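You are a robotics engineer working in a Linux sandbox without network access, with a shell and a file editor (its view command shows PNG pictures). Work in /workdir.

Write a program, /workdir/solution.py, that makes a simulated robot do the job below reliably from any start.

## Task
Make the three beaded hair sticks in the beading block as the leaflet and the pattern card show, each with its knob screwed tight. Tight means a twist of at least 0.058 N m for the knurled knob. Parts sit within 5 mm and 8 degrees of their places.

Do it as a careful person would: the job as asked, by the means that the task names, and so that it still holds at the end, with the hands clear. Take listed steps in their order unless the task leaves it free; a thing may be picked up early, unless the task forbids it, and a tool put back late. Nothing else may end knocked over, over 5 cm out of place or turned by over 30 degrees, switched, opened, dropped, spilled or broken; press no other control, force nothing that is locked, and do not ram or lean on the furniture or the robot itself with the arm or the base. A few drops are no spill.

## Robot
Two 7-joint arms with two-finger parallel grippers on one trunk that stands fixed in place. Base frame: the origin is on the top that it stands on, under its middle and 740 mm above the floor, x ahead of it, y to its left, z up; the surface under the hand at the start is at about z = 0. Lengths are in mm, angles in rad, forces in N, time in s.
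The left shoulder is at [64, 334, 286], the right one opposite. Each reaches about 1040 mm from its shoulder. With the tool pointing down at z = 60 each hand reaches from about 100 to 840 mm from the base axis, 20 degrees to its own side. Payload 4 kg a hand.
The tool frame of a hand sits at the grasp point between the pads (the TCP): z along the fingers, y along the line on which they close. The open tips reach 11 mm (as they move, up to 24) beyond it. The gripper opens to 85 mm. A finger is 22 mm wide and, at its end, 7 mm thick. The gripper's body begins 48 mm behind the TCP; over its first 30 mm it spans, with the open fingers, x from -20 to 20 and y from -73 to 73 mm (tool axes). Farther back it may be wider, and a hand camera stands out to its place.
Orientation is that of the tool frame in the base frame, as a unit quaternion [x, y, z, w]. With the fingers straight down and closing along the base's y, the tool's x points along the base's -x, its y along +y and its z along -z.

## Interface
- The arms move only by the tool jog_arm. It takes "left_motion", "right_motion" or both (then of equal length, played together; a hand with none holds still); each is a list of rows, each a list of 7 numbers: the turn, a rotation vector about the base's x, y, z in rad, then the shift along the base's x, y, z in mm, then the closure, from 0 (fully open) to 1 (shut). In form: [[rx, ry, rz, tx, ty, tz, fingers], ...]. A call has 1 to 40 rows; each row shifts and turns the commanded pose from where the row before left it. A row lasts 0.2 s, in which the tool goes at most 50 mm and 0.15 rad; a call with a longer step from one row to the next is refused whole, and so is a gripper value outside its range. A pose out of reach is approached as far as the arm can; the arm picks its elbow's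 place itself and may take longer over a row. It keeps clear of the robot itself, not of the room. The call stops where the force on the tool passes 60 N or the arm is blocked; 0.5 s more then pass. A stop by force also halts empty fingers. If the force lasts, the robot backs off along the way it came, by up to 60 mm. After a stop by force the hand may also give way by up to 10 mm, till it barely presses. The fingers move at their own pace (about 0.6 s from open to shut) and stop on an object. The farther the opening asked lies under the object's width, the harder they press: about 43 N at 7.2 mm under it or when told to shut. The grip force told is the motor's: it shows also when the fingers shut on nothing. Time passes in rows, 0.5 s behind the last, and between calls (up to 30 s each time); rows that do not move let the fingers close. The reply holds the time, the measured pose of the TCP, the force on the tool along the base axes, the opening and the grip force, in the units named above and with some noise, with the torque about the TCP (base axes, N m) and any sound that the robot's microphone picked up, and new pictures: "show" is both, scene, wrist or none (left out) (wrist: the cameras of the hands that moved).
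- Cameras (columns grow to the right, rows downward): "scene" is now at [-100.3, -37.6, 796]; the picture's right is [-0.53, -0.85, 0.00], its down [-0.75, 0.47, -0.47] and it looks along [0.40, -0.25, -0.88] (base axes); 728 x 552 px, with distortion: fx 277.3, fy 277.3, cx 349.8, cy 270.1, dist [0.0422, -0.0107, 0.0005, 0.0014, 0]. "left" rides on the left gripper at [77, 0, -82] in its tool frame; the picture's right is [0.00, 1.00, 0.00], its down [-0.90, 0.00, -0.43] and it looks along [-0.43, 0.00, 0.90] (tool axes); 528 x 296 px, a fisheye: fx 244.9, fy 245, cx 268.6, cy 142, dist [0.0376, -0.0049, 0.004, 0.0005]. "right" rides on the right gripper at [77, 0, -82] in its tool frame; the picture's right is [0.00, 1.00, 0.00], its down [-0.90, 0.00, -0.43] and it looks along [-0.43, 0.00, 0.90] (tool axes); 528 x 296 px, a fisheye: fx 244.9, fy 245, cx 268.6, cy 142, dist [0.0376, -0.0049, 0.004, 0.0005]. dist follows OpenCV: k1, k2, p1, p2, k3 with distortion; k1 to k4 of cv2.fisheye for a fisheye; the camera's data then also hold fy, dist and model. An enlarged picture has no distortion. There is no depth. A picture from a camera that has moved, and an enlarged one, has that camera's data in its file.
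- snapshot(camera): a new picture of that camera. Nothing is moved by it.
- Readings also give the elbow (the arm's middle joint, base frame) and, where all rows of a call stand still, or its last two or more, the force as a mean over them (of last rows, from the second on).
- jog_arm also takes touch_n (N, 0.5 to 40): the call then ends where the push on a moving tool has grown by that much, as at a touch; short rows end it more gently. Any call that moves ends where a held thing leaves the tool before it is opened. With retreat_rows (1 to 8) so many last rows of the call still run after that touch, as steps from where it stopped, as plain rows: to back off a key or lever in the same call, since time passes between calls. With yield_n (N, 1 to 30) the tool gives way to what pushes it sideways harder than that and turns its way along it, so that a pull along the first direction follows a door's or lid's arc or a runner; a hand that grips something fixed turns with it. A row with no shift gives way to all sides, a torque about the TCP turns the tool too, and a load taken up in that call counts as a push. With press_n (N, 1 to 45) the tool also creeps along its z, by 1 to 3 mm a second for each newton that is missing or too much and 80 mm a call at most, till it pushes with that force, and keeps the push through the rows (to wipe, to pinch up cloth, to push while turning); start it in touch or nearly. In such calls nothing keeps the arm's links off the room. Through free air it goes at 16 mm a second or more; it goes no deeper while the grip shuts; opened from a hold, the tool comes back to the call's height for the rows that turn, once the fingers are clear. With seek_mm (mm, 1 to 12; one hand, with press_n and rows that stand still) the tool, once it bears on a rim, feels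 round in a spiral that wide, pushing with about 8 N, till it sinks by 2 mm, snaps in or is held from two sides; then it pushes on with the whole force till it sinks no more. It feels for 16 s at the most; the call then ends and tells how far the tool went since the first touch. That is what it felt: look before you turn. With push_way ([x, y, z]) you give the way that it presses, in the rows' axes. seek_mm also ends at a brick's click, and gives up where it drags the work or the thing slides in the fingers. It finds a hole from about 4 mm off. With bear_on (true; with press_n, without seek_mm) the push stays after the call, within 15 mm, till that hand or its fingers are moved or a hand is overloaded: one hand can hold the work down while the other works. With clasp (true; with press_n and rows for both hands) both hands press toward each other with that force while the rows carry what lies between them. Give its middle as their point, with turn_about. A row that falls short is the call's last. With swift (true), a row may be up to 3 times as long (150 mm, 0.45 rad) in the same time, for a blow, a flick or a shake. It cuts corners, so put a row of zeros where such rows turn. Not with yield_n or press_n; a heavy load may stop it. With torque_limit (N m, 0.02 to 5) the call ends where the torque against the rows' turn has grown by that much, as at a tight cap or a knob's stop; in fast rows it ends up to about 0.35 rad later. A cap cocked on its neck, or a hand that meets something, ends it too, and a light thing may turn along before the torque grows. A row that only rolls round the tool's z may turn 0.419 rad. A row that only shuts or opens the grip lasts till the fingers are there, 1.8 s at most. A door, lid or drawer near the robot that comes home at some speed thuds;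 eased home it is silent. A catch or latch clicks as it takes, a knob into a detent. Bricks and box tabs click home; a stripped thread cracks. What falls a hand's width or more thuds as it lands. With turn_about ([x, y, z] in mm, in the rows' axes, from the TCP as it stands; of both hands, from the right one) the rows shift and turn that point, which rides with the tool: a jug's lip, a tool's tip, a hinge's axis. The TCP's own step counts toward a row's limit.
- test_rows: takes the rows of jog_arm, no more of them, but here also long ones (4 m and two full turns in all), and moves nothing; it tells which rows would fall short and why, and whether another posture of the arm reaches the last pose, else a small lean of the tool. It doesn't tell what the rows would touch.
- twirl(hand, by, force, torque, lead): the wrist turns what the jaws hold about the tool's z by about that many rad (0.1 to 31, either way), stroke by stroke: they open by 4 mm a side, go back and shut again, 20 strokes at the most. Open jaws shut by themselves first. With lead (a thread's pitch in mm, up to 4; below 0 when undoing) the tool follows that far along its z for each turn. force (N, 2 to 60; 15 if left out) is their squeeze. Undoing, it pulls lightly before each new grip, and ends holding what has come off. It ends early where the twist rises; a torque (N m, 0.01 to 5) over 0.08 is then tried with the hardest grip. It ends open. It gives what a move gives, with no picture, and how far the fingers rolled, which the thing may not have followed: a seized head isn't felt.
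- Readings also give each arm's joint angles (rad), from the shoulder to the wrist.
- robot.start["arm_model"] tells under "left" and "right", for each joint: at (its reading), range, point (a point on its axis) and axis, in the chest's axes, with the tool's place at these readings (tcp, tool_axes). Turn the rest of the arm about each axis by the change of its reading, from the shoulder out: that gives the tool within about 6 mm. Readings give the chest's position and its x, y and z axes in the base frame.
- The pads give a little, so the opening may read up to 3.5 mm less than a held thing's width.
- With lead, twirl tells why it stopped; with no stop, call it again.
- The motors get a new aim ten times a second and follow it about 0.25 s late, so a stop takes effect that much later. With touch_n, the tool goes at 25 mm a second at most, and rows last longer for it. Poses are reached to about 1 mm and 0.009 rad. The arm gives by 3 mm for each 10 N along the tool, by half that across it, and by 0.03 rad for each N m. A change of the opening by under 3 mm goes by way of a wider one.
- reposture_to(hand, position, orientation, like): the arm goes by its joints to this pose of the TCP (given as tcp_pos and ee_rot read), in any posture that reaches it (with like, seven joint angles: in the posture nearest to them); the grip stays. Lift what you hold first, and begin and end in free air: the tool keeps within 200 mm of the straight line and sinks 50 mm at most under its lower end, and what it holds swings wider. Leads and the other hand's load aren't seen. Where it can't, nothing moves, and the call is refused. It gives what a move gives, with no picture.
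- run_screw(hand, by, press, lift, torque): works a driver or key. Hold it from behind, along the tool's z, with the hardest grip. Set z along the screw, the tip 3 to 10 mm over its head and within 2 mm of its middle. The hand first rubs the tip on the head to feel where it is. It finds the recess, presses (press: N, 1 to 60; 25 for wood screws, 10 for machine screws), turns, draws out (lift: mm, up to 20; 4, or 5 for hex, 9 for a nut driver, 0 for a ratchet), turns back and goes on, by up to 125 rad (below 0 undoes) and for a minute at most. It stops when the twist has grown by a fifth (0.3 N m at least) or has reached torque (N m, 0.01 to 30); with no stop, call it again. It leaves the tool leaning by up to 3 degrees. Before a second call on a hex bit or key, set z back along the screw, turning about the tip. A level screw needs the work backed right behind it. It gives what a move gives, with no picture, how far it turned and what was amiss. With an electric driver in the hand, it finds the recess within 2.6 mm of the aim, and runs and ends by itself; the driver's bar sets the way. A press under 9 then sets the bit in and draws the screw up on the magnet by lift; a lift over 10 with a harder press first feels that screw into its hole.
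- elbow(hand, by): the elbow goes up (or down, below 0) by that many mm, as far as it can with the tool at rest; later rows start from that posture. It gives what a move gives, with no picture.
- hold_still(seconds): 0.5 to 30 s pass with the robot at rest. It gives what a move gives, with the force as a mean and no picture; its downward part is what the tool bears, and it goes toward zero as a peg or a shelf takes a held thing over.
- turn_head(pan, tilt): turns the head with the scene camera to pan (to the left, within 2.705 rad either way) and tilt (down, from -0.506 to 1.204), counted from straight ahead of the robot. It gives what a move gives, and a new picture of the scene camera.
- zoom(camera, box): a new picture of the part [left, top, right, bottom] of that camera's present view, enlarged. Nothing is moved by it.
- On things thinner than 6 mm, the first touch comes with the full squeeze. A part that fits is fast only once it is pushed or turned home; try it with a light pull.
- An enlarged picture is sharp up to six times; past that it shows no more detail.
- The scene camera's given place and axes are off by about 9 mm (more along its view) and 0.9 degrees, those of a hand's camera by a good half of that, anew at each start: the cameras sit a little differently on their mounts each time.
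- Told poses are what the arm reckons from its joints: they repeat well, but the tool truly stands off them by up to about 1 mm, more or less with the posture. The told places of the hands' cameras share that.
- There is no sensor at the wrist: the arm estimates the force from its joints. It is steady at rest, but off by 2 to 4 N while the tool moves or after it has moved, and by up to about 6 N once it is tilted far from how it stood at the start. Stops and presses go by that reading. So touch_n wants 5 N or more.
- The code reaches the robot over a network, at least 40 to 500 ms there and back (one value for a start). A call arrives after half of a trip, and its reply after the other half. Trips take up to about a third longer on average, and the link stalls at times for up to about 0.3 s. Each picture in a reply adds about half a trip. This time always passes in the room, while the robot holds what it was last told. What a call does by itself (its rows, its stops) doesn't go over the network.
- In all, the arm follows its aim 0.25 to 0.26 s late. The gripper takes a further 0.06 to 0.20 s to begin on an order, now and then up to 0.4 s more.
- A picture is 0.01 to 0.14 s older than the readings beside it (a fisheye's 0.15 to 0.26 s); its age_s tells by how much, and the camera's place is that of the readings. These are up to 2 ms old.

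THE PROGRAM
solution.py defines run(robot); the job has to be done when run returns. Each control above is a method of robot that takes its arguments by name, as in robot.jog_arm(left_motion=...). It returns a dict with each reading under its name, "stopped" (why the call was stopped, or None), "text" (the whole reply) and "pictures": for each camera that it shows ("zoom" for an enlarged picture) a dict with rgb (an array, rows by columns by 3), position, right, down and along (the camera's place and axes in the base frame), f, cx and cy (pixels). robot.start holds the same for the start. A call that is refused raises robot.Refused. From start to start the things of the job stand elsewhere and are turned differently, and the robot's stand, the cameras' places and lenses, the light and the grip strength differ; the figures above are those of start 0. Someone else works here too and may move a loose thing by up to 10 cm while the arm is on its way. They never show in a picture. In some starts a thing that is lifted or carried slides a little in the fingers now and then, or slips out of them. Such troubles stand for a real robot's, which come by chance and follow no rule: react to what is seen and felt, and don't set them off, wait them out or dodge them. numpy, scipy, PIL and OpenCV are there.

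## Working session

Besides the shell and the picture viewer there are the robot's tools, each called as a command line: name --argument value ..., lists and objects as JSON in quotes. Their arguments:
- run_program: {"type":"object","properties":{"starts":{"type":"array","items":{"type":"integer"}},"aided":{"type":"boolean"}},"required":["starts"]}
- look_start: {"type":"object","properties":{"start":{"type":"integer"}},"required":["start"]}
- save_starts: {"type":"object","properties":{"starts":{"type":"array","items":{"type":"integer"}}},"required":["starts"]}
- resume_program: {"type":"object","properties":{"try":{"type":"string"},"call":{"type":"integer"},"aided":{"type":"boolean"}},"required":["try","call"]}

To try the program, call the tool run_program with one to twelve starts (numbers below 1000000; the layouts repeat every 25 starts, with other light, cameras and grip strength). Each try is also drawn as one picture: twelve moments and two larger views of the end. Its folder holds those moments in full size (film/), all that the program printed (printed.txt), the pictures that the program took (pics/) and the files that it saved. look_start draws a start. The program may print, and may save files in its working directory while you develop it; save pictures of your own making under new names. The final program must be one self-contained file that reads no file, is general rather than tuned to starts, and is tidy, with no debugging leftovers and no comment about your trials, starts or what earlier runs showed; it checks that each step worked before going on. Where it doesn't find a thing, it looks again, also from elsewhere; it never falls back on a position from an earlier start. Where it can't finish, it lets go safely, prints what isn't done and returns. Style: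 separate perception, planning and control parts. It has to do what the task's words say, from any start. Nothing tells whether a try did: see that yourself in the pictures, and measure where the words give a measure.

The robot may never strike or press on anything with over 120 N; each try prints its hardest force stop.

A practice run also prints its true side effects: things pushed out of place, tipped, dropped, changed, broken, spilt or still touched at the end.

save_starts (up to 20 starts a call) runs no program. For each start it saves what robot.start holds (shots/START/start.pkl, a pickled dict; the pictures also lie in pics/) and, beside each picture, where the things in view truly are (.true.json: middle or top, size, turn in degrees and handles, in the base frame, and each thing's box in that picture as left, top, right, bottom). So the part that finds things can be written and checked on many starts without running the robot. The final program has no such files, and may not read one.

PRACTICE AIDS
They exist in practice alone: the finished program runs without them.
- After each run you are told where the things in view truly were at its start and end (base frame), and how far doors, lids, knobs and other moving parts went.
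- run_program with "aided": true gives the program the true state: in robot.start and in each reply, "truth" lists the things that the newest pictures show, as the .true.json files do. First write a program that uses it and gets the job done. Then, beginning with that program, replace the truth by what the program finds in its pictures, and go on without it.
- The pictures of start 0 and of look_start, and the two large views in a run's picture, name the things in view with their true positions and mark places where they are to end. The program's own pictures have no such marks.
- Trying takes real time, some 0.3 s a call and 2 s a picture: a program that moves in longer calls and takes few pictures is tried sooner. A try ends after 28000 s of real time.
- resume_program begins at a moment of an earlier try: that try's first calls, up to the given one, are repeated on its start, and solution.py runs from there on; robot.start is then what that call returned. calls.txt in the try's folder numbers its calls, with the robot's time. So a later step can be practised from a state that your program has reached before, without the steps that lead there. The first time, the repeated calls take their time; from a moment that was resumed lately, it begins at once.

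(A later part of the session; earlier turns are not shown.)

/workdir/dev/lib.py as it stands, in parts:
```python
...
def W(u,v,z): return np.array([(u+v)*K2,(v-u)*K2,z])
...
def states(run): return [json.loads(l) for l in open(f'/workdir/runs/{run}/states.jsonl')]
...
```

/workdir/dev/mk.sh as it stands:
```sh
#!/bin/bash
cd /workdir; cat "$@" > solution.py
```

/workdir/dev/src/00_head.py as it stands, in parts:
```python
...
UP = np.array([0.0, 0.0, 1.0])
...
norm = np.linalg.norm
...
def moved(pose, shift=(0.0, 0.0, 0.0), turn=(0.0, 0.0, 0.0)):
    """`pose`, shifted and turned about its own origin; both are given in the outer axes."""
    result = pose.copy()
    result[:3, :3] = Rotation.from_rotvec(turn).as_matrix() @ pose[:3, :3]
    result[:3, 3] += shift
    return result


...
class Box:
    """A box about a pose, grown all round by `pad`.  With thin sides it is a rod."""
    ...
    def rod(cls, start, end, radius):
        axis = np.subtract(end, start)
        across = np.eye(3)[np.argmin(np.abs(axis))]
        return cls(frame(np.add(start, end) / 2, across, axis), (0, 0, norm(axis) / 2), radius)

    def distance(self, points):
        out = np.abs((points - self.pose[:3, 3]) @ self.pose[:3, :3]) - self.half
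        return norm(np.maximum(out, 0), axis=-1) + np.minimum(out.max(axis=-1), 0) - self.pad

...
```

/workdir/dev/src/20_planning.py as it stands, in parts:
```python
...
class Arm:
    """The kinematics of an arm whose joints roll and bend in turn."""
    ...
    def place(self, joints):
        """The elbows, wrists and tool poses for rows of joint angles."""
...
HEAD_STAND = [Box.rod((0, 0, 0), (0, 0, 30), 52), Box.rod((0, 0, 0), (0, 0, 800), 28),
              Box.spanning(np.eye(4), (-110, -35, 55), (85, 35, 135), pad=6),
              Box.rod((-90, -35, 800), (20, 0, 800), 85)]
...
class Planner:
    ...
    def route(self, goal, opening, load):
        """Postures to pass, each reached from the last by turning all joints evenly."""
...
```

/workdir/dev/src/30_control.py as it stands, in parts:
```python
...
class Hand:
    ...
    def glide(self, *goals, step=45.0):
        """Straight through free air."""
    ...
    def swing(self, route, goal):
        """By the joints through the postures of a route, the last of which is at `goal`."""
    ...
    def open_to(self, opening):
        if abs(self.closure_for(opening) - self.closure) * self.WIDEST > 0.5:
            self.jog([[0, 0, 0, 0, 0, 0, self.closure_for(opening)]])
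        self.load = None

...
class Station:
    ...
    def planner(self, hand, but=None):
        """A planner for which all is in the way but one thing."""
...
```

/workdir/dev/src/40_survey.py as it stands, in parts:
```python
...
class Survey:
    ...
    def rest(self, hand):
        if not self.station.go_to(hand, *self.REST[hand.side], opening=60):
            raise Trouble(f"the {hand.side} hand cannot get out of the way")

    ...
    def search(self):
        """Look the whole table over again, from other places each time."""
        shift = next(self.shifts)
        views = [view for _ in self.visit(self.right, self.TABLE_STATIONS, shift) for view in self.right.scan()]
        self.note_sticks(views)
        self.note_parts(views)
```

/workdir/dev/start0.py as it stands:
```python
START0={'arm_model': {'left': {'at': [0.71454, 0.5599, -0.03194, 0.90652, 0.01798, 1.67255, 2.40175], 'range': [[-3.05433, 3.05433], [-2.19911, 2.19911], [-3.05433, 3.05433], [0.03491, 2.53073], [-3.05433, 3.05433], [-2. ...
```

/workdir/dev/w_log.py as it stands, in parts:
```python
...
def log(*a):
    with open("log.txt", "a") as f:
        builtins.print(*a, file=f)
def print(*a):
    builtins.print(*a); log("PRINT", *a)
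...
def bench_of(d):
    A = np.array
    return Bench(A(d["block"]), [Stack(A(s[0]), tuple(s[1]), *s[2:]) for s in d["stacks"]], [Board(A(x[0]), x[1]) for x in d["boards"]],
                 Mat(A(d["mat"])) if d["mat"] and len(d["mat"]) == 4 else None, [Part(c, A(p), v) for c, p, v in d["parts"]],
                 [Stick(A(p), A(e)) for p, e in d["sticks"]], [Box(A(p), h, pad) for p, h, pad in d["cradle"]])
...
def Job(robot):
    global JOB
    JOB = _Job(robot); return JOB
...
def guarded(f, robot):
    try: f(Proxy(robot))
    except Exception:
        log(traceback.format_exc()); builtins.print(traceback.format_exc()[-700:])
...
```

View /workdir/runs/023_start9/film.png

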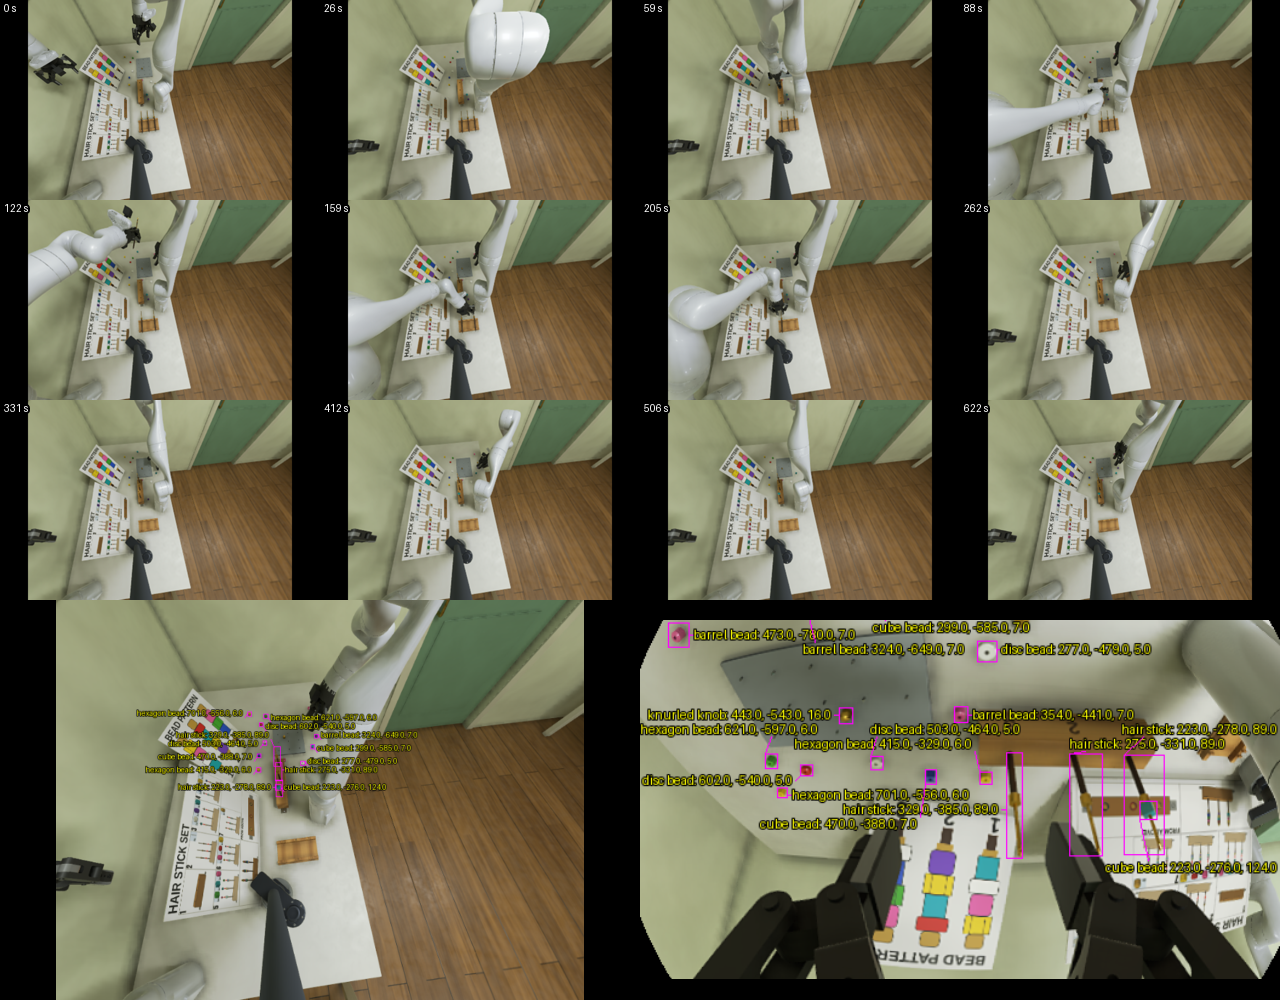

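```bash
cd /workdir; awk '/STEP add_bead/{f=1} f' runs/023_start9/log.txt | grep -v "test_ \|open_to" | cut -c1-250 | sed -n 1,150p
```

```text
==== STEP add_bead [array([354.7, -39.2,  50. ])] t 235.5
 128 t= 244.1 cpu= 0.1 repos l [] [ 49.6 250.4 431.4] o=28.4 F=[-0.2  0.2 -0.9] q=[0.93, -0.17, 0.03, 1.61, 0.01, 1.7, -0.11] dq=0.04 reach<go_to<rest<fetch<add_bead
 130 t= 248.3 cpu= 0.4 repos r [] [397.9 -89.2 206.9] o=59.9 F=[-1.1 -0.8  0.3] q=[-0.67, -0.26, -0.42, 2.4, -0.13, 0.98, -0.71] dq=0.02 reach<take<fetch<add_bead
 132 t= 249.5 cpu= 0.0 zoom r [[227, 45, 315, 133]] close_up<examine<take<fetch<add_bead
      * is_shown (True, 'teal', 0.63, 'teal', array([399.6, -89. ,   7. ]), 'TRUE cube bead [400.2 -90.5   7. ] tilt 0 yaw 125.0')
      * measure_part ('teal', array([397.5, -88.8,   7. ]), ('teal', 'q=0.74 at=[399.6 -89.    7. ] axis=[0.0, 0.0, 1.0]'), 'TRUE cube bead [400.2 -90.5   7. ] tilt 0 yaw 125.0')
 133 t= 256.5 cpu= 0.9 repos r [] [847.1 -79.6 518.8] o=28.1 F=[ 1.1 -2.1  1. ] q=[-0.84, -0.01, -0.09, 1.9, 1.54, -0.29, -0.73] dq=0.08 reach<take<fetch<add_bead
 134 t= 261.0 cpu= 0.0 repos r [] [ 491.9 -220.6  115.1] o=28.1 F=[-1.1  0.1 -0.1] q=[-1.33, 0.84, 0.06, 1.88, 2.8, -1.42, -0.11] dq=0.07 reach<take<fetch<add_bead
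 137 t= 263.9 cpu= 0.0 jog_a r [3] [ 435.6 -140.6   53.9] o=25.6 F=[-0.9 -1.9 -0.8] glide<reach<take<fetch<add_bead
 138 t= 263.9 cpu= 0.0 zoom r [[228, 96, 316, 184]] close_up<examine<take<fetch<add_bead
      * is_shown (True, 'teal', 0.65, 'teal', array([400.1, -89.1,   7. ]), 'TRUE cube bead [400.2 -90.5   7. ] tilt 0 yaw 125.0')
      * measure_part ('teal', array([399.6, -89. ,   7. ]), ('teal', 'q=0.64 at=[400.1 -89.1   7. ] axis=[0.0, 0.0, 1.0]'), 'TRUE cube bead [400.2 -90.5   7. ] tilt 0 yaw 125.0')
 140 t= 266.3 cpu= 0.0 jog_a r [1] [ 438.3 -140.3   53.7] o=25.6 F=[-1.4 -2.1 -0.6] glide<reach<take<fetch<add_bead
 141 t= 269.1 cpu= 0.0 jog_a r [11, 8] [ 409.7 -101.5   25.7] o=25.6 F=[-1.5 -1.1  0.1] feel_to<pick_up<take<fetch<add_bead
 142 t= 270.5 cpu= 0.0 jog_a r [1] [ 410.  -101.8   25.2] o=14.0 F=[-1.3 -1.6 -0.3] grip<pick_up<take<fetch<add_bead
 143 t= 272.3 cpu= 0.0 jog_a r [6] [ 494.7 -219.5  115.2] o=14.0 F=[-1.5 -2.3 -1.4] glide<pick_up<take<fetch<add_bead
 145 t= 273.9 cpu= 0.0 jog_a r [3] [ 604.8 -243.7   41.8] o=14.0 F=[-0.9 -1.2 -1.6] glide<reach<put_down<fetch<add_bead
 146 t= 276.1 cpu= 0.0 jog_a r [8, 6] [ 604.8 -243.6   26.8] o=14.0 F=[-0.9 -2.4 -0.1] feel_to<put_down<fetch<add_bead
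 148 t= 279.3 cpu= 0.0 jog_a r [5] [ 604.6 -243.8  136.6] o=26.5 F=[ 1.  -2.3 -1. ] glide<put_down<fetch<add_bead
 149 t= 283.2 cpu= 0.1 repos r [] [ 600.3 -228.1  208.9] o=26.5 F=[-0.8 -0.4  0.2] q=[-0.22, 0.2, 0.81, 2.04, 2.97, -0.97, -0.45] dq=0.03 reach<take<fetch<add_bead
 152 t= 284.7 cpu= 0.0 zoom r [[227, 46, 315, 134]] close_up<examine<take<fetch<add_bead
      * is_shown (True, 'teal', 0.71, 'teal', array([ 601.7, -228.3,    7. ]), 'TRUE cube bead [ 601.  -229.1    7. ] tilt 0 yaw 103.0')
      * measure_part ('teal', array([ 600.5, -228.2,    8.8]), ('teal', 'q=0.79 at=[ 601.7 -228.3    7. ] axis=[0.0, 0.0, 1.0]'), 'TRUE cube bead [ 601.  -229.1    7. ] tilt 0 yaw 103.0')
 155 t= 288.4 cpu= 0.0 jog_a r [4] [ 601.8 -228.5   81.1] o=25.9 F=[-1.6  1.4  0.9] glide<reach<take<fetch<add_bead
 156 t= 288.4 cpu= 0.0 zoom r [[228, 89, 316, 177]] close_up<examine<take<fetch<add_bead
      * is_shown (True, 'teal', 0.7, 'teal', array([ 601.5, -228.4,    7. ]), 'TRUE cube bead [ 601.  -229.1    7. ] tilt 0 yaw 103.0')
      * measure_part ('teal', array([ 601.7, -228.3,    7. ]), ('teal', 'q=0.79 at=[ 601.5 -228.4    7. ] axis=[0.0, 0.0, 1.0]'), 'TRUE cube bead [ 601.  -229.1    7. ] tilt 0 yaw 103.0')
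 158 t= 290.2 cpu= 0.0 jog_a r [1] [ 601.4 -228.6   81.4] o=25.9 F=[-1.5  0.3 -0.1] glide<reach<take<fetch<add_bead
 159 t= 293.0 cpu= 0.0 jog_a r [11, 8] [ 601.8 -228.5   27. ] o=25.9 F=[-1.7 -1.   0.3] feel_to<pick_up<take<fetch<add_bead
 160 t= 294.0 cpu= 0.0 jog_a r [1] [ 601.7 -228.5   26.9] o=14.0 F=[-1.7 -1.1  0.6] grip<pick_up<take<fetch<add_bead
 161 t= 296.0 cpu= 0.0 jog_a r [6] [ 601.1 -228.2  196.6] o=14.0 F=[-0.9  0.8  0.1] glide<pick_up<take<fetch<add_bead
   REFUSED reposture_to right reach<come_over<add_bead [354.7 -39.2 261.9] [-0.58, -0.38, -0.57, 2.24, 2.93, -1.23, -1.45] it found no way there; nothing moved
   REFUSED reposture_to right reach<come_over<add_bead [354.7 -39.1 261.9] [-0.58, -0.38, -0.57, 2.24, 2.93, -1.23, 0.12] it found no way there; nothing moved
   REFUSED reposture_to right reach<come_over<add_bead [ 686.3 -339.9  324.5] [-0.02, -0.17, 0.76, 2.32, 1.41, 0.51, -0.82] it found no way there; nothing moved
 162 t= 304.4 cpu= 0.1 repos r [] [765.1 -16.7 536. ] o=14.0 F=[ 1.5 -2.5  1.3] q=[0.31, -0.28, 0.79, 2.05, 1.56, -0.18, -1.66] dq=0.05 reach<come_over<add_bead
   REFUSED reposture_to right reach<come_over<add_bead [354.6 -39.1 261.9] [0.31, -0.29, 0.0, 2.24, 0.0, 1.19, -1.88] it found no way there; nothing moved
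   REFUSED reposture_to right reach<come_over<add_bead [354.   34.2 481.9] [-0.41, -0.82, -0.16, 1.98, 2.65, -1.25, -1.65] it found no way there; nothing moved
   REFUSED reposture_to right reach<come_over<add_bead [337.8 186.1 570.3] [0.04, -0.49, 0.02, 2.04, 1.99, -0.88, -0.77] it found no way there; nothing moved
   REFUSED reposture_to right reach<come_over<add_bead [354.6 -39.2 261.9] [0.31, -0.29, 0.0, 2.24, 0.0, 1.19, -0.3] it found no way there; nothing moved
   REFUSED reposture_to right reach<come_over<add_bead [354.6 -39.1 261.9] [0.31, -0.29, 0.0, 2.24, 0.0, 1.19, -1.88] it found no way there; nothing moved
PRINT trying again: the right hand has no way to where it is needed
 163 t= 306.4 cpu= 0.0 hold_ r [0.5] [765.2 -16.6 536. ] o=14.0 F=[ 1.5 -3.2  0.7] wait
 164 t= 313.2 cpu= 0.3 repos r [] [ 680.4 -228.5  137.7] o=14.0 F=[-1.9  0.4 -0.2] q=[-0.52, 0.47, 0.5, 1.91, 2.85, -0.84, -1.45] dq=0.08 reach<put_down<fetch<add_bead
 166 t= 314.7 cpu= 0.0 jog_a r [3] [ 679.4 -228.3   43. ] o=14.0 F=[-0.6  0.1 -0.2] glide<reach<put_down<fetch<add_bead
 167 t= 316.9 cpu= 0.0 jog_a r [8, 6] [ 679.8 -228.1   27.7] o=14.0 F=[-1.5  0.7  0.5] feel_to<put_down<fetch<add_bead
 169 t= 320.2 cpu= 0.0 jog_a r [5] [ 679.9 -228.3  137.9] o=26.5 F=[-1.6  0.4 -0.1] glide<put_down<fetch<add_bead
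 172 t= 322.9 cpu= 0.0 jog_a r [2] [ 679.9 -227.6  208. ] o=27.5 F=[-1.2 -0.7 -0.7] glide<reach<take<fetch<add_bead
 173 t= 322.9 cpu= 0.0 zoom r [[227, 46, 315, 134]] close_up<examine<take<fetch<add_bead
      * is_shown (True, 'teal', 0.76, 'teal', array([ 680.3, -227.8,    7. ]), 'TRUE cube bead [ 680.2 -229.1    7. ] tilt 0 yaw 75.0')
      * measure_part ('teal', array([ 679.8, -228.1,    7.9]), ('teal', 'q=0.84 at=[ 680.3 -227.8    7. ] axis=[0.0, 0.0, 1.0]'), 'TRUE cube bead [ 680.2 -229.1    7. ] tilt 0 yaw 75.0')
 176 t= 326.3 cpu= 0.0 jog_a r [3] [ 679.7 -228.3   81.3] o=26.5 F=[-1.6  0.4  0.2] glide<reach<take<fetch<add_bead
 177 t= 326.3 cpu= 0.0 zoom r [[229, 88, 317, 176]] close_up<examine<take<fetch<add_bead
      * is_shown (True, 'teal', 0.75, 'teal', array([ 680.3, -228. ,    7. ]), 'TRUE cube bead [ 680.2 -229.1    7. ] tilt 0 yaw 75.0')
      * measure_part ('teal', array([ 680.3, -227.8,    7. ]), ('teal', 'q=0.84 at=[ 680.3 -228.     7. ] axis=[0.0, 0.0, 1.0]'), 'TRUE cube bead [ 680.2 -229.1    7. ] tilt 0 yaw 75.0')
 179 t= 328.1 cpu= 0.0 jog_a r [1] [ 680.  -228.    81.8] o=26.5 F=[-1.7  0.  -0.8] glide<reach<take<fetch<add_bead
 180 t= 330.9 cpu= 0.0 jog_a r [11, 8] [ 680.6 -227.6   25.9] o=26.5 F=[-1.5 -0.6  1.4] feel_to<pick_up<take<fetch<add_bead
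 181 t= 332.1 cpu= 0.0 jog_a r [1] [ 680.6 -227.6   26.1] o=0.0 F=[-2.2 -0.3 -0.2] grip<pick_up<take<fetch<add_bead
 183 t= 335.1 cpu= 0.0 jog_a r [6] [ 680.6 -228.2  197.1] o=25.9 F=[-0.6  0.6 -1.4] glide<pick_up<take<fetch<add_bead
PRINT trying again: the fingers did not shut on what they went for
 186 t= 337.6 cpu= 0.0 jog_a r [1] [ 680.  -228.4  207.6] o=27.5 F=[-1.7 -0.7 -0.7] glide<reach<take<fetch<add_bead
 187 t= 337.6 cpu= 0.0 zoom r [[227, 45, 315, 133]] close_up<examine<take<fetch<add_bead
      * is_shown (np.False_, 'teal', 0.01, 'white', array([ 679.9, -227.2,    7. ]), 'TRUE cube bead [ 625.1 -202.2    7. ] tilt 0 yaw 59.0')
      * measure_part ('teal', array([ 680.3, -228. ,    7. ]), None, 'TRUE cube bead [ 625.1 -202.2    7. ] tilt 0 yaw 59.0')
 188 t= 339.1 cpu= 0.1 jog_a r [1] [ 679.9 -228.3  207.2] o=27.5 F=[-1.7  0.4 -1. ] glide<examine<take<fetch<add_bead
 189 t= 339.1 cpu= 0.0 snaps r [] look<examine<take<fetch<add_bead
 190 t= 339.1 cpu= 0.0 zoom r [[164, 0, 378, 214]] close_up<examine<take<fetch<add_bead
PRINT trying again: the teal part is not where it was
 191 t= 344.8 cpu= 0.2 repos r [] [950.7 -36.4 207. ] o=27.5 F=[-0.8  0.7  0.5] q=[-0.51, 1.14, 0.44, 0.26, 2.74, -1.76, -1.47] dq=0.02 reach<take<fetch<add_bead
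 193 t= 344.8 cpu= 0.0 zoom r [[227, 45, 315, 133]] close_up<examine<take<fetch<add_bead
      * is_shown (True, 'teal', 0.72, 'teal', array([948.8, -36.6,   7. ]), 'TRUE cube bead [948.9 -38.2   7. ] tilt 0 yaw 124.0')
      * measure_part ('teal', array([950.1, -36. ,   7. ]), ('teal', 'q=0.79 at=[948.8 -36.6   7. ] axis=[0.0, 0.0, 1.0]'), 'TRUE cube bead [948.9 -38.2   7. ] tilt 0 yaw 124.0')
 196 t= 348.7 cpu= 0.0 jog_a r [3] [948.6 -36.4  82.1] o=25.9 F=[-1.3 -0.1 -0.8] glide<reach<take<fetch<add_bead
 197 t= 348.7 cpu= 0.0 zoom r [[228, 89, 316, 177]] close_up<examine<take<fetch<add_bead
      * is_shown (True, 'teal', 0.72, 'teal', array([948.8, -36.9,   7. ]), 'TRUE cube bead [948.9 -38.2   7. ] tilt 0 yaw 124.0')
      * measure_part ('teal', array([948.8, -36.6,   7. ]), ('teal', 'q=0.81 at=[948.8 -36.9   7. ] axis=[0.0, 0.0, 1.0]'), 'TRUE cube bead [948.9 -38.2   7. ] tilt 0 yaw 124.0')
 199 t= 350.5 cpu= 0.0 jog_a r [1] [948.7 -36.4  82.3] o=25.9 F=[-0.9 -0.7 -0.8] glide<reach<take<fetch<add_bead
 200 t= 353.3 cpu= 0.0 jog_a r [11, 8] [948.6 -36.4  26.5] o=25.9 F=[-1.1  0.2 -0.1] feel_to<pick_up<take<fetch<add_bead
 201 t= 354.5 cpu= 0.0 jog_a r [1] [948.7 -36.5  26.8] o=14.0 F=[-0.4  0.5 -0.4] grip<pick_up<take<fetch<add_bead
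 202 t= 356.4 cpu= 0.0 jog_a r [6] [948.1 -37.2 197. ] o=14.0 F=[-0.5 -0.6 -1.1] glide<pick_up<take<fetch<add_bead
   REFUSED reposture_to right reach<come_over<add_bead [354.4 -38.9 261.8] [-0.57, -0.38, -0.57, 2.24, 2.93, -1.23, -1.46] it found no way there; nothing moved
   REFUSED reposture_to right reach<come_over<add_bead [354.4 -39.5 261.8] [-0.57, -0.38, -0.57, 2.25, 2.93, -1.23, 0.12] it found no way there; nothing moved
 203 t= 359.5 cpu= 0.1 repos r [] [863.8 223.7 675. ] o=14.0 F=[ 0.6 -2.9 -0.3] q=[-0.17, 0.42, 0.44, 0.76, 2.22, -1.04, -1.01] dq=0.01 reach<come_over<add_bead
   REFUSED reposture_to right reach<come_over<add_bead [354.9 -38.9 261.8] [0.3, -0.29, 0.0, 2.24, 0.0, 1.19, -0.3] it found no way there; nothing moved
   REFUSED reposture_to right reach<come_over<add_bead [354.9 -39.5 261.8] [0.3, -0.29, 0.0, 2.25, 0.0, 1.19, -1.87] it found no way there; nothing moved
 204 t= 365.5 cpu= 0.0 repos r [] [354.8 -38.7 261.5] o=14.0 F=[-0.4  0.4  0.6] q=[-0.58, -0.37, -0.57, 2.23, 2.93, -1.23, -1.46] dq=0.01 reach<come_over<add_bead
 206 t= 366.4 cpu= 0.0 jog_a r [1] [356.6 -41.4 227. ] o=14.0 F=[-1.7  0.8  0.2] glide<sight<put_on<add_bead
 207 t= 366.4 cpu= 0.0 zoom r [[229, 119, 317, 207]] close_up<sight<put_on<add_bead
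      * measure_held (array([-0.4,  0. , 19.8]), 'q=0.80 at=[-2.4  0.7 19.8] axis=[-0.0, -0.0, -1.0]', array([358.2, -41.7, 207.3]), 'TRUE cube bead [357.8 -42.4 207. ] tilt 0 yaw 136.0')
      * measure_tip (array([355. , -38.2, 173. ]), array([  0.4,   0.9, 123. ]), 'TRUE hair stick [355.  -39.6  89. ] tilt 0 yaw -46.0')
 208 t= 368.2 cpu= 0.3 jog_a r [2] [352.1 -37.3 204.9] o=14.0 F=[ 0.1 -0.2 -0.3] glide<line_up<put_on<add_bead
 209 t= 369.1 cpu= 0.0 jog_a r [1] [353.2 -37.4 205. ] o=14.0 F=[-1.2 -0.7 -1.2] glide<line_up<put_on<add_bead
 210 t= 372.8 cpu= 0.0 jog_a r [15, 6] [353.4 -36.8 172.1] o=14.0 F=[-0.4  1.4  1.4] feel_to<put_on<add_bead
 212 t= 375.3 cpu= 0.0 jog_a r [4] [352.6 -37.5 262.3] o=22.3 F=[-0.7  0.7 -1.7] glide<rise<add_bead
 213 t= 375.3 cpu= 0.0 zoom r [[227, 64, 315, 152]] close_up<is_on_top<add_bead
      * is_shown (True, 'teal', 0.61, 'teal', array([353.6, -36.6, 124. ]), 'TRUE cube bead [352.8 -37.5 124. ] tilt 1 yaw 134.0')
==== STEP add_bead [array([429.7, -39. ,  50. ])] t 375.3
 216 t= 379.7 cpu= 0.0 jog_a r [8] [353.1 -98.6 206.8] o=27.5 F=[-1.  -0.5  1.2] glide<reach<take<fetch<add_bead
 217 t= 379.7 cpu= 0.0 zoom r [[227, 47, 315, 135]] close_up<examine<take<fetch<add_bead
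      * is_shown (True, 'purple', 0.57, 'purple', array([355. , -97.6,   7. ]), 'TRUE barrel bead [355. -99.   7.] tilt 0 yaw -121.0')
      * measure_part ('purple', array([353.1, -98.7,   7. ]), ('purple', 'q=0.70 at=[355.  -97.6   7. ] axis=[0.0, 0.0, 1.0]'), 'TRUE barrel bead [355. -99.   7.] tilt 0 yaw -121.0')
 218 t= 390.9 cpu= 4.3 repos r [] [ 466.2 -209.   114.2] o=27.5 F=[-0.6 -2.6  0.6] q=[-1.28, 0.82, 0.0, 1.93, 2.89, -1.38, -0.11] dq=0.01 reach<take<fetch<add_bead
 221 t= 393.3 cpu= 0.0 jog_a r [3] [ 397.3 -139.9   54.3] o=27.5 F=[-1.1 -2.2 -2. ] glide<reach<take<fetch<add_bead
 222 t= 393.3 cpu= 0.0 zoom r [[228, 99, 316, 187]] close_up<examine<take<fetch<add_bead
      * is_shown (True, 'purple', 0.57, 'purple', array([355. , -97.5,   7. ]), 'TRUE barrel bead [355. -99.   7.] tilt 0 yaw -121.0')
      * measure_part ('purple', array([355. , -97.6,   7. ]), ('purple', 'q=0.70 at=[355.  -97.5   7. ] axis=[0.0, 0.0, 1.0]'), 'TRUE barrel bead [355. -99.   7.] tilt 0 yaw -121.0')
 224 t= 399.0 cpu= 0.0 jog_a r [1] [ 397.1 -139.7   54.2] o=27.5 F=[-1.6 -1.8 -0.9] glide<reach<take<fetch<add_bead
 225 t= 402.1 cpu= 0.0 jog_a r [12, 8] [ 364.3 -106.1   25. ] o=27.5 F=[-1.3 -2.8 -1.6] feel_to<pick_up<take<fetch<add_bead
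 226 t= 403.1 cpu= 0.0 jog_a r [1] [ 364.2 -107.1   25.1] o=14.8 F=[-0.7 -2.4 -0.7] grip<pick_up<take<fetch<add_bead
 227 t= 404.9 cpu= 0.0 jog_a r [6] [ 466.  -208.5  115.6] o=14.8 F=[-2.3 -2.8  0. ] glide<pick_up<take<fetch<add_bead
 228 t= 407.3 cpu= 0.1 repos r [] [ 693.5 -241.5  136. ] o=14.8 F=[-1.1 -2.9  0.5] q=[-1.32, 0.98, 0.05, 1.37, 2.5, -1.66, -0.49] dq=0.05 reach<put_down<fetch<add_bead
 230 t= 408.6 cpu= 0.0 jog_a r [3] [ 694.  -241.    40.9] o=14.8 F=[ 0.5 -2.4 -0.6] glide<reach<put_down<fetch<add_bead
 231 t= 410.9 cpu= 0.0 jog_a r [8, 6] [ 693.7 -240.8   26.2] o=14.8 F=[-0.7 -2.9  0.5] feel_to<put_down<fetch<add_bead
 233 t= 413.5 cpu= 0.0 jog_a r [5] [ 693.4 -241.3  136.4] o=27.2 F=[-0.4 -1.9 -0.4] glide<put_down<fetch<add_bead
 234 t= 416.5 cpu= 0.1 repos r [] [ 689.6 -227.9  208.2] o=27.2 F=[ 0.1  0.1 -1.2] q=[-0.5, 0.37, 0.51, 1.78, 2.93, -1.04, -0.48] dq=0.03 reach<take<fetch<add_bead
 237 t= 418.4 cpu= 0.0 zoom r [[227, 46, 315, 134]] close_up<examine<take<fetch<add_bead
      * is_shown (True, 'purple', 0.65, 'purple', array([ 690.8, -228. ,    7. ]), 'TRUE barrel bead [ 690.1 -229.1    7. ] tilt 0 yaw -151.0')
      * measure_part ('purple', array([ 690.3, -228. ,    8.2]), ('purple', 'q=0.75 at=[ 690.8 -228.     7. ] axis=[0.0, 0.0, 1.0]'), 'TRUE barrel bead [ 690.1 -229.1    7. ] tilt 0 yaw -151.0')
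 240 t= 422.5 cpu= 0.0 jog_a r [3] [ 690.8 -228.5   82.4] o=27.2 F=[ 0.1  1.1 -0.3] glide<reach<take<fetch<add_bead
 241 t= 422.5 cpu= 0.0 zoom r [[229, 88, 317, 176]] close_up<examine<take<fetch<add_bead
      * is_shown (True, 'purple', 0.64, 'purple', array([ 690.8, -228.2,    7. ]), 'TRUE barrel bead [ 690.1 -229.1    7. ] tilt 0 yaw -151.0')
      * measure_part ('purple', array([ 690.8, -228. ,    7. ]), ('purple', 'q=0.74 at=[ 690.8 -228.2    7. ] axis=[0.0, 0.0, 1.0]'), 'TRUE barrel bead [ 690.1 -229.1    7. ] tilt 0 yaw -151.0')
 243 t= 425.0 cpu= 0.0 jog_a r [2] [ 690.5 -228.3   81.8] o=27.2 F=[-1.   0.   0.4] glide<reach<take<fetch<add_bead
 244 t= 427.9 cpu= 0.0 jog_a r [11, 8] [ 690.9 -228.5   26.6] o=27.2 F=[-0.6 -0.8 -0.3] feel_to<pick_up<take<fetch<add_bead
 245 t= 429.1 cpu= 0.0 jog_a r [1] [ 690.8 -228.3   26.5] o=14.4 F=[-0.3 -0.5 -0.6] grip<pick_up<take<fetch<add_bead
 246 t= 431.1 cpu= 0.0 jog_a r [6] [ 690.6 -228.8  197.9] o=14.4 F=[-1.4  1.2  0.1] glide<pick_up<take<fetch<add_bead
   REFUSED reposture_to right reach<come_over<add_bead [429.7 -39.  261.5] [-1.17, -0.31, -0.87, 2.16, 2.89, -1.2, 0.17] it found no way there; nothing moved
   REFUSED reposture_to right reach<come_over<add_bead [429.7 -39.  261.5] [-1.17, -0.31, -0.87, 2.16, 2.89, -1.2, -0.88] it found no way there; nothing moved
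   REFUSED reposture_to right reach<come_over<add_bead [429.7 -39.  261.5] [-1.17, -0.31, -0.87, 2.16, 2.89, -1.2, -0.36] it found no way there; nothing moved
   REFUSED reposture_to right reach<come_over<add_bead [429.7 -39.  261.5] [-1.17, -0.31, -0.87, 2.16, 2.89, -1.2, -0.1] it found no way there; nothing moved
   REFUSED reposture_to right reach<come_over<add_bead [429.7 -39.  261.5] [-1.17, -0.31, -0.87, 2.16, 2.89, -1.2, 0.43] it found no way there; nothing moved
   REFUSED reposture_to right reach<come_over<add_bead [429.7 -39.  261.5] [-1.17, -0.31, -0.87, 2.16, 2.89, -1.2, -0.62] it found no way there; nothing moved
   REFUSED reposture_to right reach<come_over<add_bead [429.7 -39.1 261.5] [-1.17, -0.31, -0.87, 2.16, 2.89, -1.2, -1.14] it found no way there; nothing moved
   REFUSED reposture_to right reach<come_over<add_bead [429.7 -39.  261.5] [-1.17, -0.31, -0.87, 2.16, 2.89, -1.2, 0.69] it found no way there; nothing moved
PRINT trying again: the right hand has no way to where it is needed
 247 t= 433.9 cpu= 0.0 hold_ r [0.5] [ 690.5 -228.7  197.4] o=14.4 F=[-1.   0.9  0.1] wait
 249 t= 435.8 cpu= 0.0 jog_a r [4] [ 689.7 -228.5   42.7] o=14.4 F=[-0.4  0.4 -0.8] glide<reach<put_down<fetch<add_bead
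 250 t= 438.0 cpu= 0.0 jog_a r [8, 6] [ 690.1 -228.3   28.2] o=14.4 F=[ 0.   0.6 -0.5] feel_to<put_down<fetch<add_bead
 252 t= 440.9 cpu= 0.0 jog_a r [5] [ 689.3 -229.1  138.1] o=26.8 F=[-2.1 -0.6 -1.2] glide<put_down<fetch<add_bead
 255 t= 443.4 cpu= 0.0 jog_a r [2] [ 690.1 -228.2  208.9] o=28.1 F=[-1.7 -0.3 -0.7] glide<reach<take<fetch<add_bead
 256 t= 443.4 cpu= 0.0 zoom r [[227, 45, 315, 133]] close_up<examine<take<fetch<add_bead
      * is_shown (True, 'purple', 0.65, 'purple', array([ 690.7, -227.2,    7. ]), 'TRUE barrel bead [ 690.1 -229.1    7. ] tilt 0 yaw -136.0')
      * measure_part ('purple', array([ 690.1, -228.4,    8.6]), ('purple', 'q=0.74 at=[ 690.7 -227.2    7. ] axis=[0.0, 0.0, 1.0]'), 'TRUE barrel bead [ 690.1 -229.1    7. ] tilt 0 yaw -136.0')
 259 t= 447.2 cpu= 0.0 jog_a r [3] [ 689.6 -227.3   81.7] o=28.1 F=[-1.  -0.9 -0.9] glide<reach<take<fetch<add_bead
 260 t= 447.2 cpu= 0.0 zoom r [[229, 90, 317, 178]] close_up<examine<take<fetch<add_bead
      * is_shown (True, 'purple', 0.61, 'purple', array([ 690.8, -227.4,    7. ]), 'TRUE barrel bead [ 690.1 -229.1    7. ] tilt 0 yaw -136.0')
      * measure_part ('purple', array([ 690.7, -227.2,    7. ]), ('purple', 'q=0.72 at=[ 690.8 -227.4    7. ] axis=[0.0, 0.0, 1.0]'), 'TRUE barrel bead [ 690.1 -229.1    7. ] tilt 0 yaw -136.0')
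 262 t= 450.0 cpu= 0.0 jog_a r [2] [ 690.5 -227.5   82. ] o=28.1 F=[-2.2  0.3 -0.2] glide<reach<take<fetch<add_bead
 263 t= 452.9 cpu= 0.0 jog_a r [11, 8] [ 690.4 -227.    26.6] o=28.1 F=[-1.9 -0.3 -0.2] feel_to<pick_up<take<fetch<add_bead
 264 t= 454.1 cpu= 0.0 jog_a r [1] [ 690.4 -227.    26.9] o=14.8 F=[-1.6 -1.4 -0.2] grip<pick_up<take<fetch<add_bead
 265 t= 456.1 cpu= 0.0 jog_a r [6] [ 690.6 -227.2  197.5] o=14.8 F=[-0.9 -1.7 -1.4] glide<pick_up<take<fetch<add_bead
```

```bash
cd /workdir; grep -h "repos" runs/023_start9/calls.txt | head -3; cat > dev/t_rep.py <<'E'
exec(open('/workdir/dev/lib.py').read())
import re
arms={k:Arm(START0,k) for k in('left','right')}
rows=[]
for f in sorted(glob.glob('/workdir/runs/02[1-9]*/log.txt')):
    q={}; pos={}
    for l in open(f):
        m=re.match(r'\s*\d+ t=.*? (repos|jog_a) (l|r) .*?\] \[([-\d. ]+)\] o=',l)
        if m:
            side={'l':'left','r':'right'}[m[2]]; P=W(*map(float,m[3].split()))
            if m[1]=='repos':
                g=np.array(eval(re.search(r'q=(\[.*?\])',l)[1]))
                if side in q: rows.append((f[14:24],True,side,q[side],g,norm(arms[side].place(q[side])[2][0,:3,3]-pos[side])))
                q[side]=g
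            pos[side]=P
        m=re.match(r'\s*REFUSED reposture_to (\w+) \S+ \[.*?\] (\[.*?\])',l)
        if m and m[1] in q: rows.append((f[14:24],False,m[1],q[m[1]],np.array(eval(m[2])),norm(arms[m[1]].place(q[m[1]])[2][0,:3,3]-pos[m[1]])))
out=[]
for name,ok,side,a,b,stale in rows:
    if stale>25: continue
    J=np.linspace(a,b,41); e,w,P=arms[side].place(J); p=P[:,:3,3]
    seg=Box.rod(p[0],p[-1]+1e-6,0).distance(p).max(); same=norm(p-np.linspace(p[0],p[-1],41),axis=1).max(); sink=p[[0,-1],2].min()-p[:,2].min()
    tilt=np.degrees(np.arccos(-P[:,2,2])).max(); ped=np.min([HEAD_STAND[k].distance(x).min() for k in(1,3) for x in(e,w)])
    out.append((ok,round(seg),round(same),round(sink),round(tilt),round(ped),name,side,a.tolist(),b.tolist()))
print(len(out))
seen=set()
for o in out:
    k=(o[0],tuple(o[8]),tuple(o[9][:6]))
    if not o[0] and k not in seen: print(*o); seen.add(k)
for i in(1,2,3):
    for o in sorted([o for o in out if o[0]],key=lambda o:-o[i])[:4]: print(*o)
E
python dev/t_rep.py
```

```text
3 10.1 s reposture_to
5 15.7 s reposture_to
10 21.3 s reposture_to
294
False 60 65 0 10 159 023_start9 right [-0.22, 0.2, 0.81, 2.04, 2.97, -0.97, -0.45] [-0.58, -0.38, -0.57, 2.24, 2.93, -1.23, -1.45]
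False 159 163 0 56 235 023_start9 right [-0.22, 0.2, 0.81, 2.04, 2.97, -0.97, -0.45] [-0.02, -0.17, 0.76, 2.32, 1.41, 0.51, -0.82]
False 70 112 0 77 266 023_start9 right [0.31, -0.28, 0.79, 2.05, 1.56, -0.18, -1.66] [0.31, -0.29, 0.0, 2.24, 0.0, 1.19, -1.88]
False 128 130 0 84 212 023_start9 right [0.31, -0.28, 0.79, 2.05, 1.56, -0.18, -1.66] [-0.41, -0.82, -0.16, 1.98, 2.65, -1.25, -1.65]
False 73 74 0 83 253 023_start9 right [0.31, -0.28, 0.79, 2.05, 1.56, -0.18, -1.66] [0.04, -0.49, 0.02, 2.04, 1.99, -0.88, -0.77]
False 156 159 0 19 160 023_start9 right [-0.51, 1.14, 0.44, 0.26, 2.74, -1.76, -1.47] [-0.57, -0.38, -0.57, 2.24, 2.93, -1.23, -1.46]
False 157 159 0 19 160 023_start9 right [-0.51, 1.14, 0.44, 0.26, 2.74, -1.76, -1.47] [-0.57, -0.38, -0.57, 2.25, 2.93, -1.23, 0.12]
False 121 320 0 98 250 023_start9 right [-0.17, 0.42, 0.44, 0.76, 2.22, -1.04, -1.01] [0.3, -0.29, 0.0, 2.24, 0.0, 1.19, -0.3]
False 119 320 0 98 250 023_start9 right [-0.17, 0.42, 0.44, 0.76, 2.22, -1.04, -1.01] [0.3, -0.29, 0.0, 2.25, 0.0, 1.19, -1.87]
False 58 62 0 12 144 023_start9 right [-0.5, 0.37, 0.51, 1.78, 2.93, -1.04, -0.48] [-1.17, -0.31, -0.87, 2.16, 2.89, -1.2, 0.17]
False 57 61 0 12 144 023_start9 right [-0.5, 0.37, 0.51, 1.78, 2.93, -1.04, -0.48] [-1.17, -0.31, -0.86, 2.16, 2.89, -1.2, 0.16]
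False 58 61 0 12 141 023_start9 right [-0.5, 0.37, 0.51, 1.78, 2.93, -1.04, -0.48] [-1.16, -0.32, -0.85, 2.16, 2.89, -1.2, 0.16]
False 58 61 0 12 144 023_start9 right [-0.5, 0.37, 0.51, 1.78, 2.93, -1.04, -0.48] [-1.16, -0.31, -0.86, 2.16, 2.89, -1.2, -0.89]
False 59 62 0 12 141 023_start9 right [-0.5, 0.37, 0.51, 1.78, 2.93, -1.04, -0.48] [-1.16, -0.32, -0.86, 2.16, 2.89, -1.2, -0.1]
False 58 62 0 12 141 023_start9 right [-0.5, 0.37, 0.51, 1.78, 2.93, -1.04, -0.48] [-1.17, -0.32, -0.86, 2.16, 2.89, -1.2, 0.95]
True 139 139 2 73 251 023_start9 right [-0.84, -0.01, -0.09, 1.9, 1.54, -0.29, -0.73] [-1.33, 0.84, 0.06, 1.88, 2.8, -1.42, -0.11]
True 134 139 0 90 127 023_start9 left [0.92, 0.36, -0.32, 1.43, -0.59, -0.26, 0.35] [1.28, 0.89, -0.0, 0.9, -0.17, 1.66, -0.5]
True 102 104 11 81 150 023_start2 left [1.18, 0.54, -0.1, 1.64, -0.43, -0.49, 0.18] [1.04, 0.82, -0.04, 1.27, -0.6, 1.33, 0.05]
True 102 106 10 81 148 023_start6 left [1.19, 0.53, -0.09, 1.64, -0.42, -0.49, 0.18] [1.03, 0.82, -0.04, 1.26, -0.59, 1.34, 0.05]
True 134 139 0 90 127 023_start9 left [0.92, 0.36, -0.32, 1.43, -0.59, -0.26, 0.35] [1.28, 0.89, -0.0, 0.9, -0.17, 1.66, -0.5]
True 139 139 2 73 251 023_start9 right [-0.84, -0.01, -0.09, 1.9, 1.54, -0.29, -0.73] [-1.33, 0.84, 0.06, 1.88, 2.8, -1.42, -0.11]
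True 73 114 0 73 175 023_start9 right [-0.67, -0.26, -0.42, 2.4, -0.13, 0.98, -0.71] [-0.84, -0.01, -0.09, 1.9, 1.54, -0.29, -0.73]
True 102 106 10 81 148 023_start6 left [1.19, 0.53, -0.09, 1.64, -0.42, -0.49, 0.18] [1.03, 0.82, -0.04, 1.26, -0.59, 1.34, 0.05]
True 99 103 34 69 117 023_start0 left [1.29, 0.9, 0.0, 0.87, -0.17, 1.67, -0.48] [1.31, 0.37, 0.0, 2.18, 0.0, -0.62, 0.0]
True 100 104 34 70 113 023_start2 left [1.29, 0.89, 0.01, 0.89, -0.18, 1.66, -0.49] [1.32, 0.37, 0.0, 2.19, -0.01, -0.64, 0.01]
True 99 102 28 69 119 023_start2 left [1.32, 0.41, -0.01, 2.07, -0.26, -0.56, 0.17] [1.29, 0.89, 0.01, 0.89, -0.18, 1.66, -0.49]
True 96 97 27 80 120 023_start0 left [1.26, 0.64, -0.02, 1.35, -0.26, 1.22, -0.38] [1.31, 0.68, -0.01, 1.82, -0.38, -0.79, 0.23]
```

```bash
cd /workdir; python - <<'E'
import json
st=[json.loads(l) for l in open('runs/023_start9/states.jsonl')][0]
open('dev/w_exp.py','w').write('''
STATE=%r
def exp(robot):
    job=Job(robot); st=job.station; st.bench=bench_of(STATE); R=st.right
    for h in (st.left,R): h.glide(moved(h.aim, 40*UP))
    job.survey.rest(st.left)
    def rep(q):
        q=np.array(q); R.swing([q],R.arm.place(q)[2][0])
    def goto(q):
        q=np.array(q)
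        if np.abs(R.joints-q).max()<.1: return True
        r=st.planner(R).route(q,R.opening,None)
        try:
            for x in r: rep(x)
            return True
        except Blocked as e:
            log("could not get to start",q)
            try:
                rep([-0.2,0.3,0.4,1.4,(R.joints[4]+q[4])/2,(R.joints[5]+q[5])/2,-.5]); rep(q); return True
            except Blocked: return False
    R.open_to(14)
    S1=[-0.22,0.2,0.81,2.04,2.97,-0.97,-0.45]; S2=[0.31,-0.28,0.79,2.05,1.56,-0.18,-1.66]; S3=[-0.17,0.42,0.44,0.76,2.22,-1.04,-1.01]; S4=[-0.5,0.37,0.51,1.78,2.93,-1.04,-0.48]
    A=[0.31,-0.29,0.0,2.24,0.0,1.19,-1.88]
    for s,g in [(S2,[0.04,-0.49,0.02,2.04,1.99,-0.88,-0.77]),(S2,[-0.41,-0.82,-0.16,1.98,2.65,-1.25,-1.65]),(S2,A),(S1,[-0.58,-0.38,-0.57,2.24,2.93,-1.23,-1.45]),(S1,[-0.02,-0.17,0.76,2.32,1.41,0.51,-0.82]),(S4,[-1.17,-0.31,-0.87,2.16,2.89,-1.2,0.17]),(S3,A)]:
        log("CASE",s,g)
        if goto(s):
            try: rep(g); log("RESULT ok")
            except Blocked: log("RESULT refused")
def run(robot): guarded(exp, robot)
'''%st)
E
dev/mk.sh dev/src/*.py dev/w_log.py dev/w_exp.py
```

```text
(no output)
```

run_program --starts '[9]' --aided true

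```text
start 9: the program ran to its end; ended at 86 s after 22 calls; force stops 0; side effects: none; picture: runs/024_start9/film.png
truly, at the start (base frame, mm): hair stick middle [29.0, -210.0, 20.0], turned 45.0 degrees; cube bead middle [219.0, -347.0, 7.0], turned 125.0 degrees; disc bead middle [277.0, -479.0, 5.0], turned -53.0 degrees; barrel bead middle [473.0, -780.0, 7.0], turned 153.0 degrees; hexagon bead middle [701.0, -556.0, 6.0], turned -84.0 degrees; hair stick middle [63.0, -176.0, 20.0], turned 45.0 degrees; barrel bead middle [181.0, -321.0, 7.0], turned -121.0 degrees; hexagon bead middle [415.0, -329.0, 6.0], turned 117.0 degrees; cube bead middle [644.0, -698.0, 7.0], turned 124.0 degrees; disc bead middle [602.0, -540.0, 5.0], turned -64.0 degrees; hair stick middle [97.0, -142.0, 20.0], turned 45.0 degrees; disc bead middle [503.0, -464.0, 5.0], turned 0.0 degrees; cube bead middle [470.0, -388.0, 7.0], turned -95.0 degrees; hexagon bead middle [621.0, -597.0, 6.0], turned 18.0 degrees; barrel bead middle [354.0, -441.0, 7.0], turned -14.0 degrees; knurled knob middle [443.0, -543.0, 16.0], turned -110.0 degrees
truly, at the end (base frame, mm): hair stick middle [29.0, -210.0, 20.0], turned 45.0 degrees; cube bead middle [219.0, -347.0, 7.0], turned 125.0 degrees; disc bead middle [277.0, -479.0, 5.0], turned -53.0 degrees; barrel bead middle [473.0, -780.0, 7.0], turned 153.0 degrees; hexagon bead middle [701.0, -556.0, 6.0], turned -84.0 degrees; hair stick middle [63.0, -176.0, 20.0], turned 45.0 degrees; barrel bead middle [181.0, -321.0, 7.0], turned -121.0 degrees; hexagon bead middle [415.0, -329.0, 6.0], turned 117.0 degrees; cube bead middle [644.0, -698.0, 7.0], turned 124.0 degrees; disc bead middle [602.0, -540.0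, 5.0], turned -64.0 degrees; hair stick middle [97.0, -142.0, 20.0], turned 45.0 degrees; disc bead middle [503.0, -464.0, 5.0], turned 0.0 degrees; cube bead middle [470.0, -388.0, 7.0], turned -95.0 degrees; hexagon bead middle [621.0, -597.0, 6.0], turned 18.0 degrees; barrel bead middle [354.0, -441.0, 7.0], turned -14.0 degrees; knurled knob middle [443.0, -543.0, 16.0], turned -110.0 degrees
```

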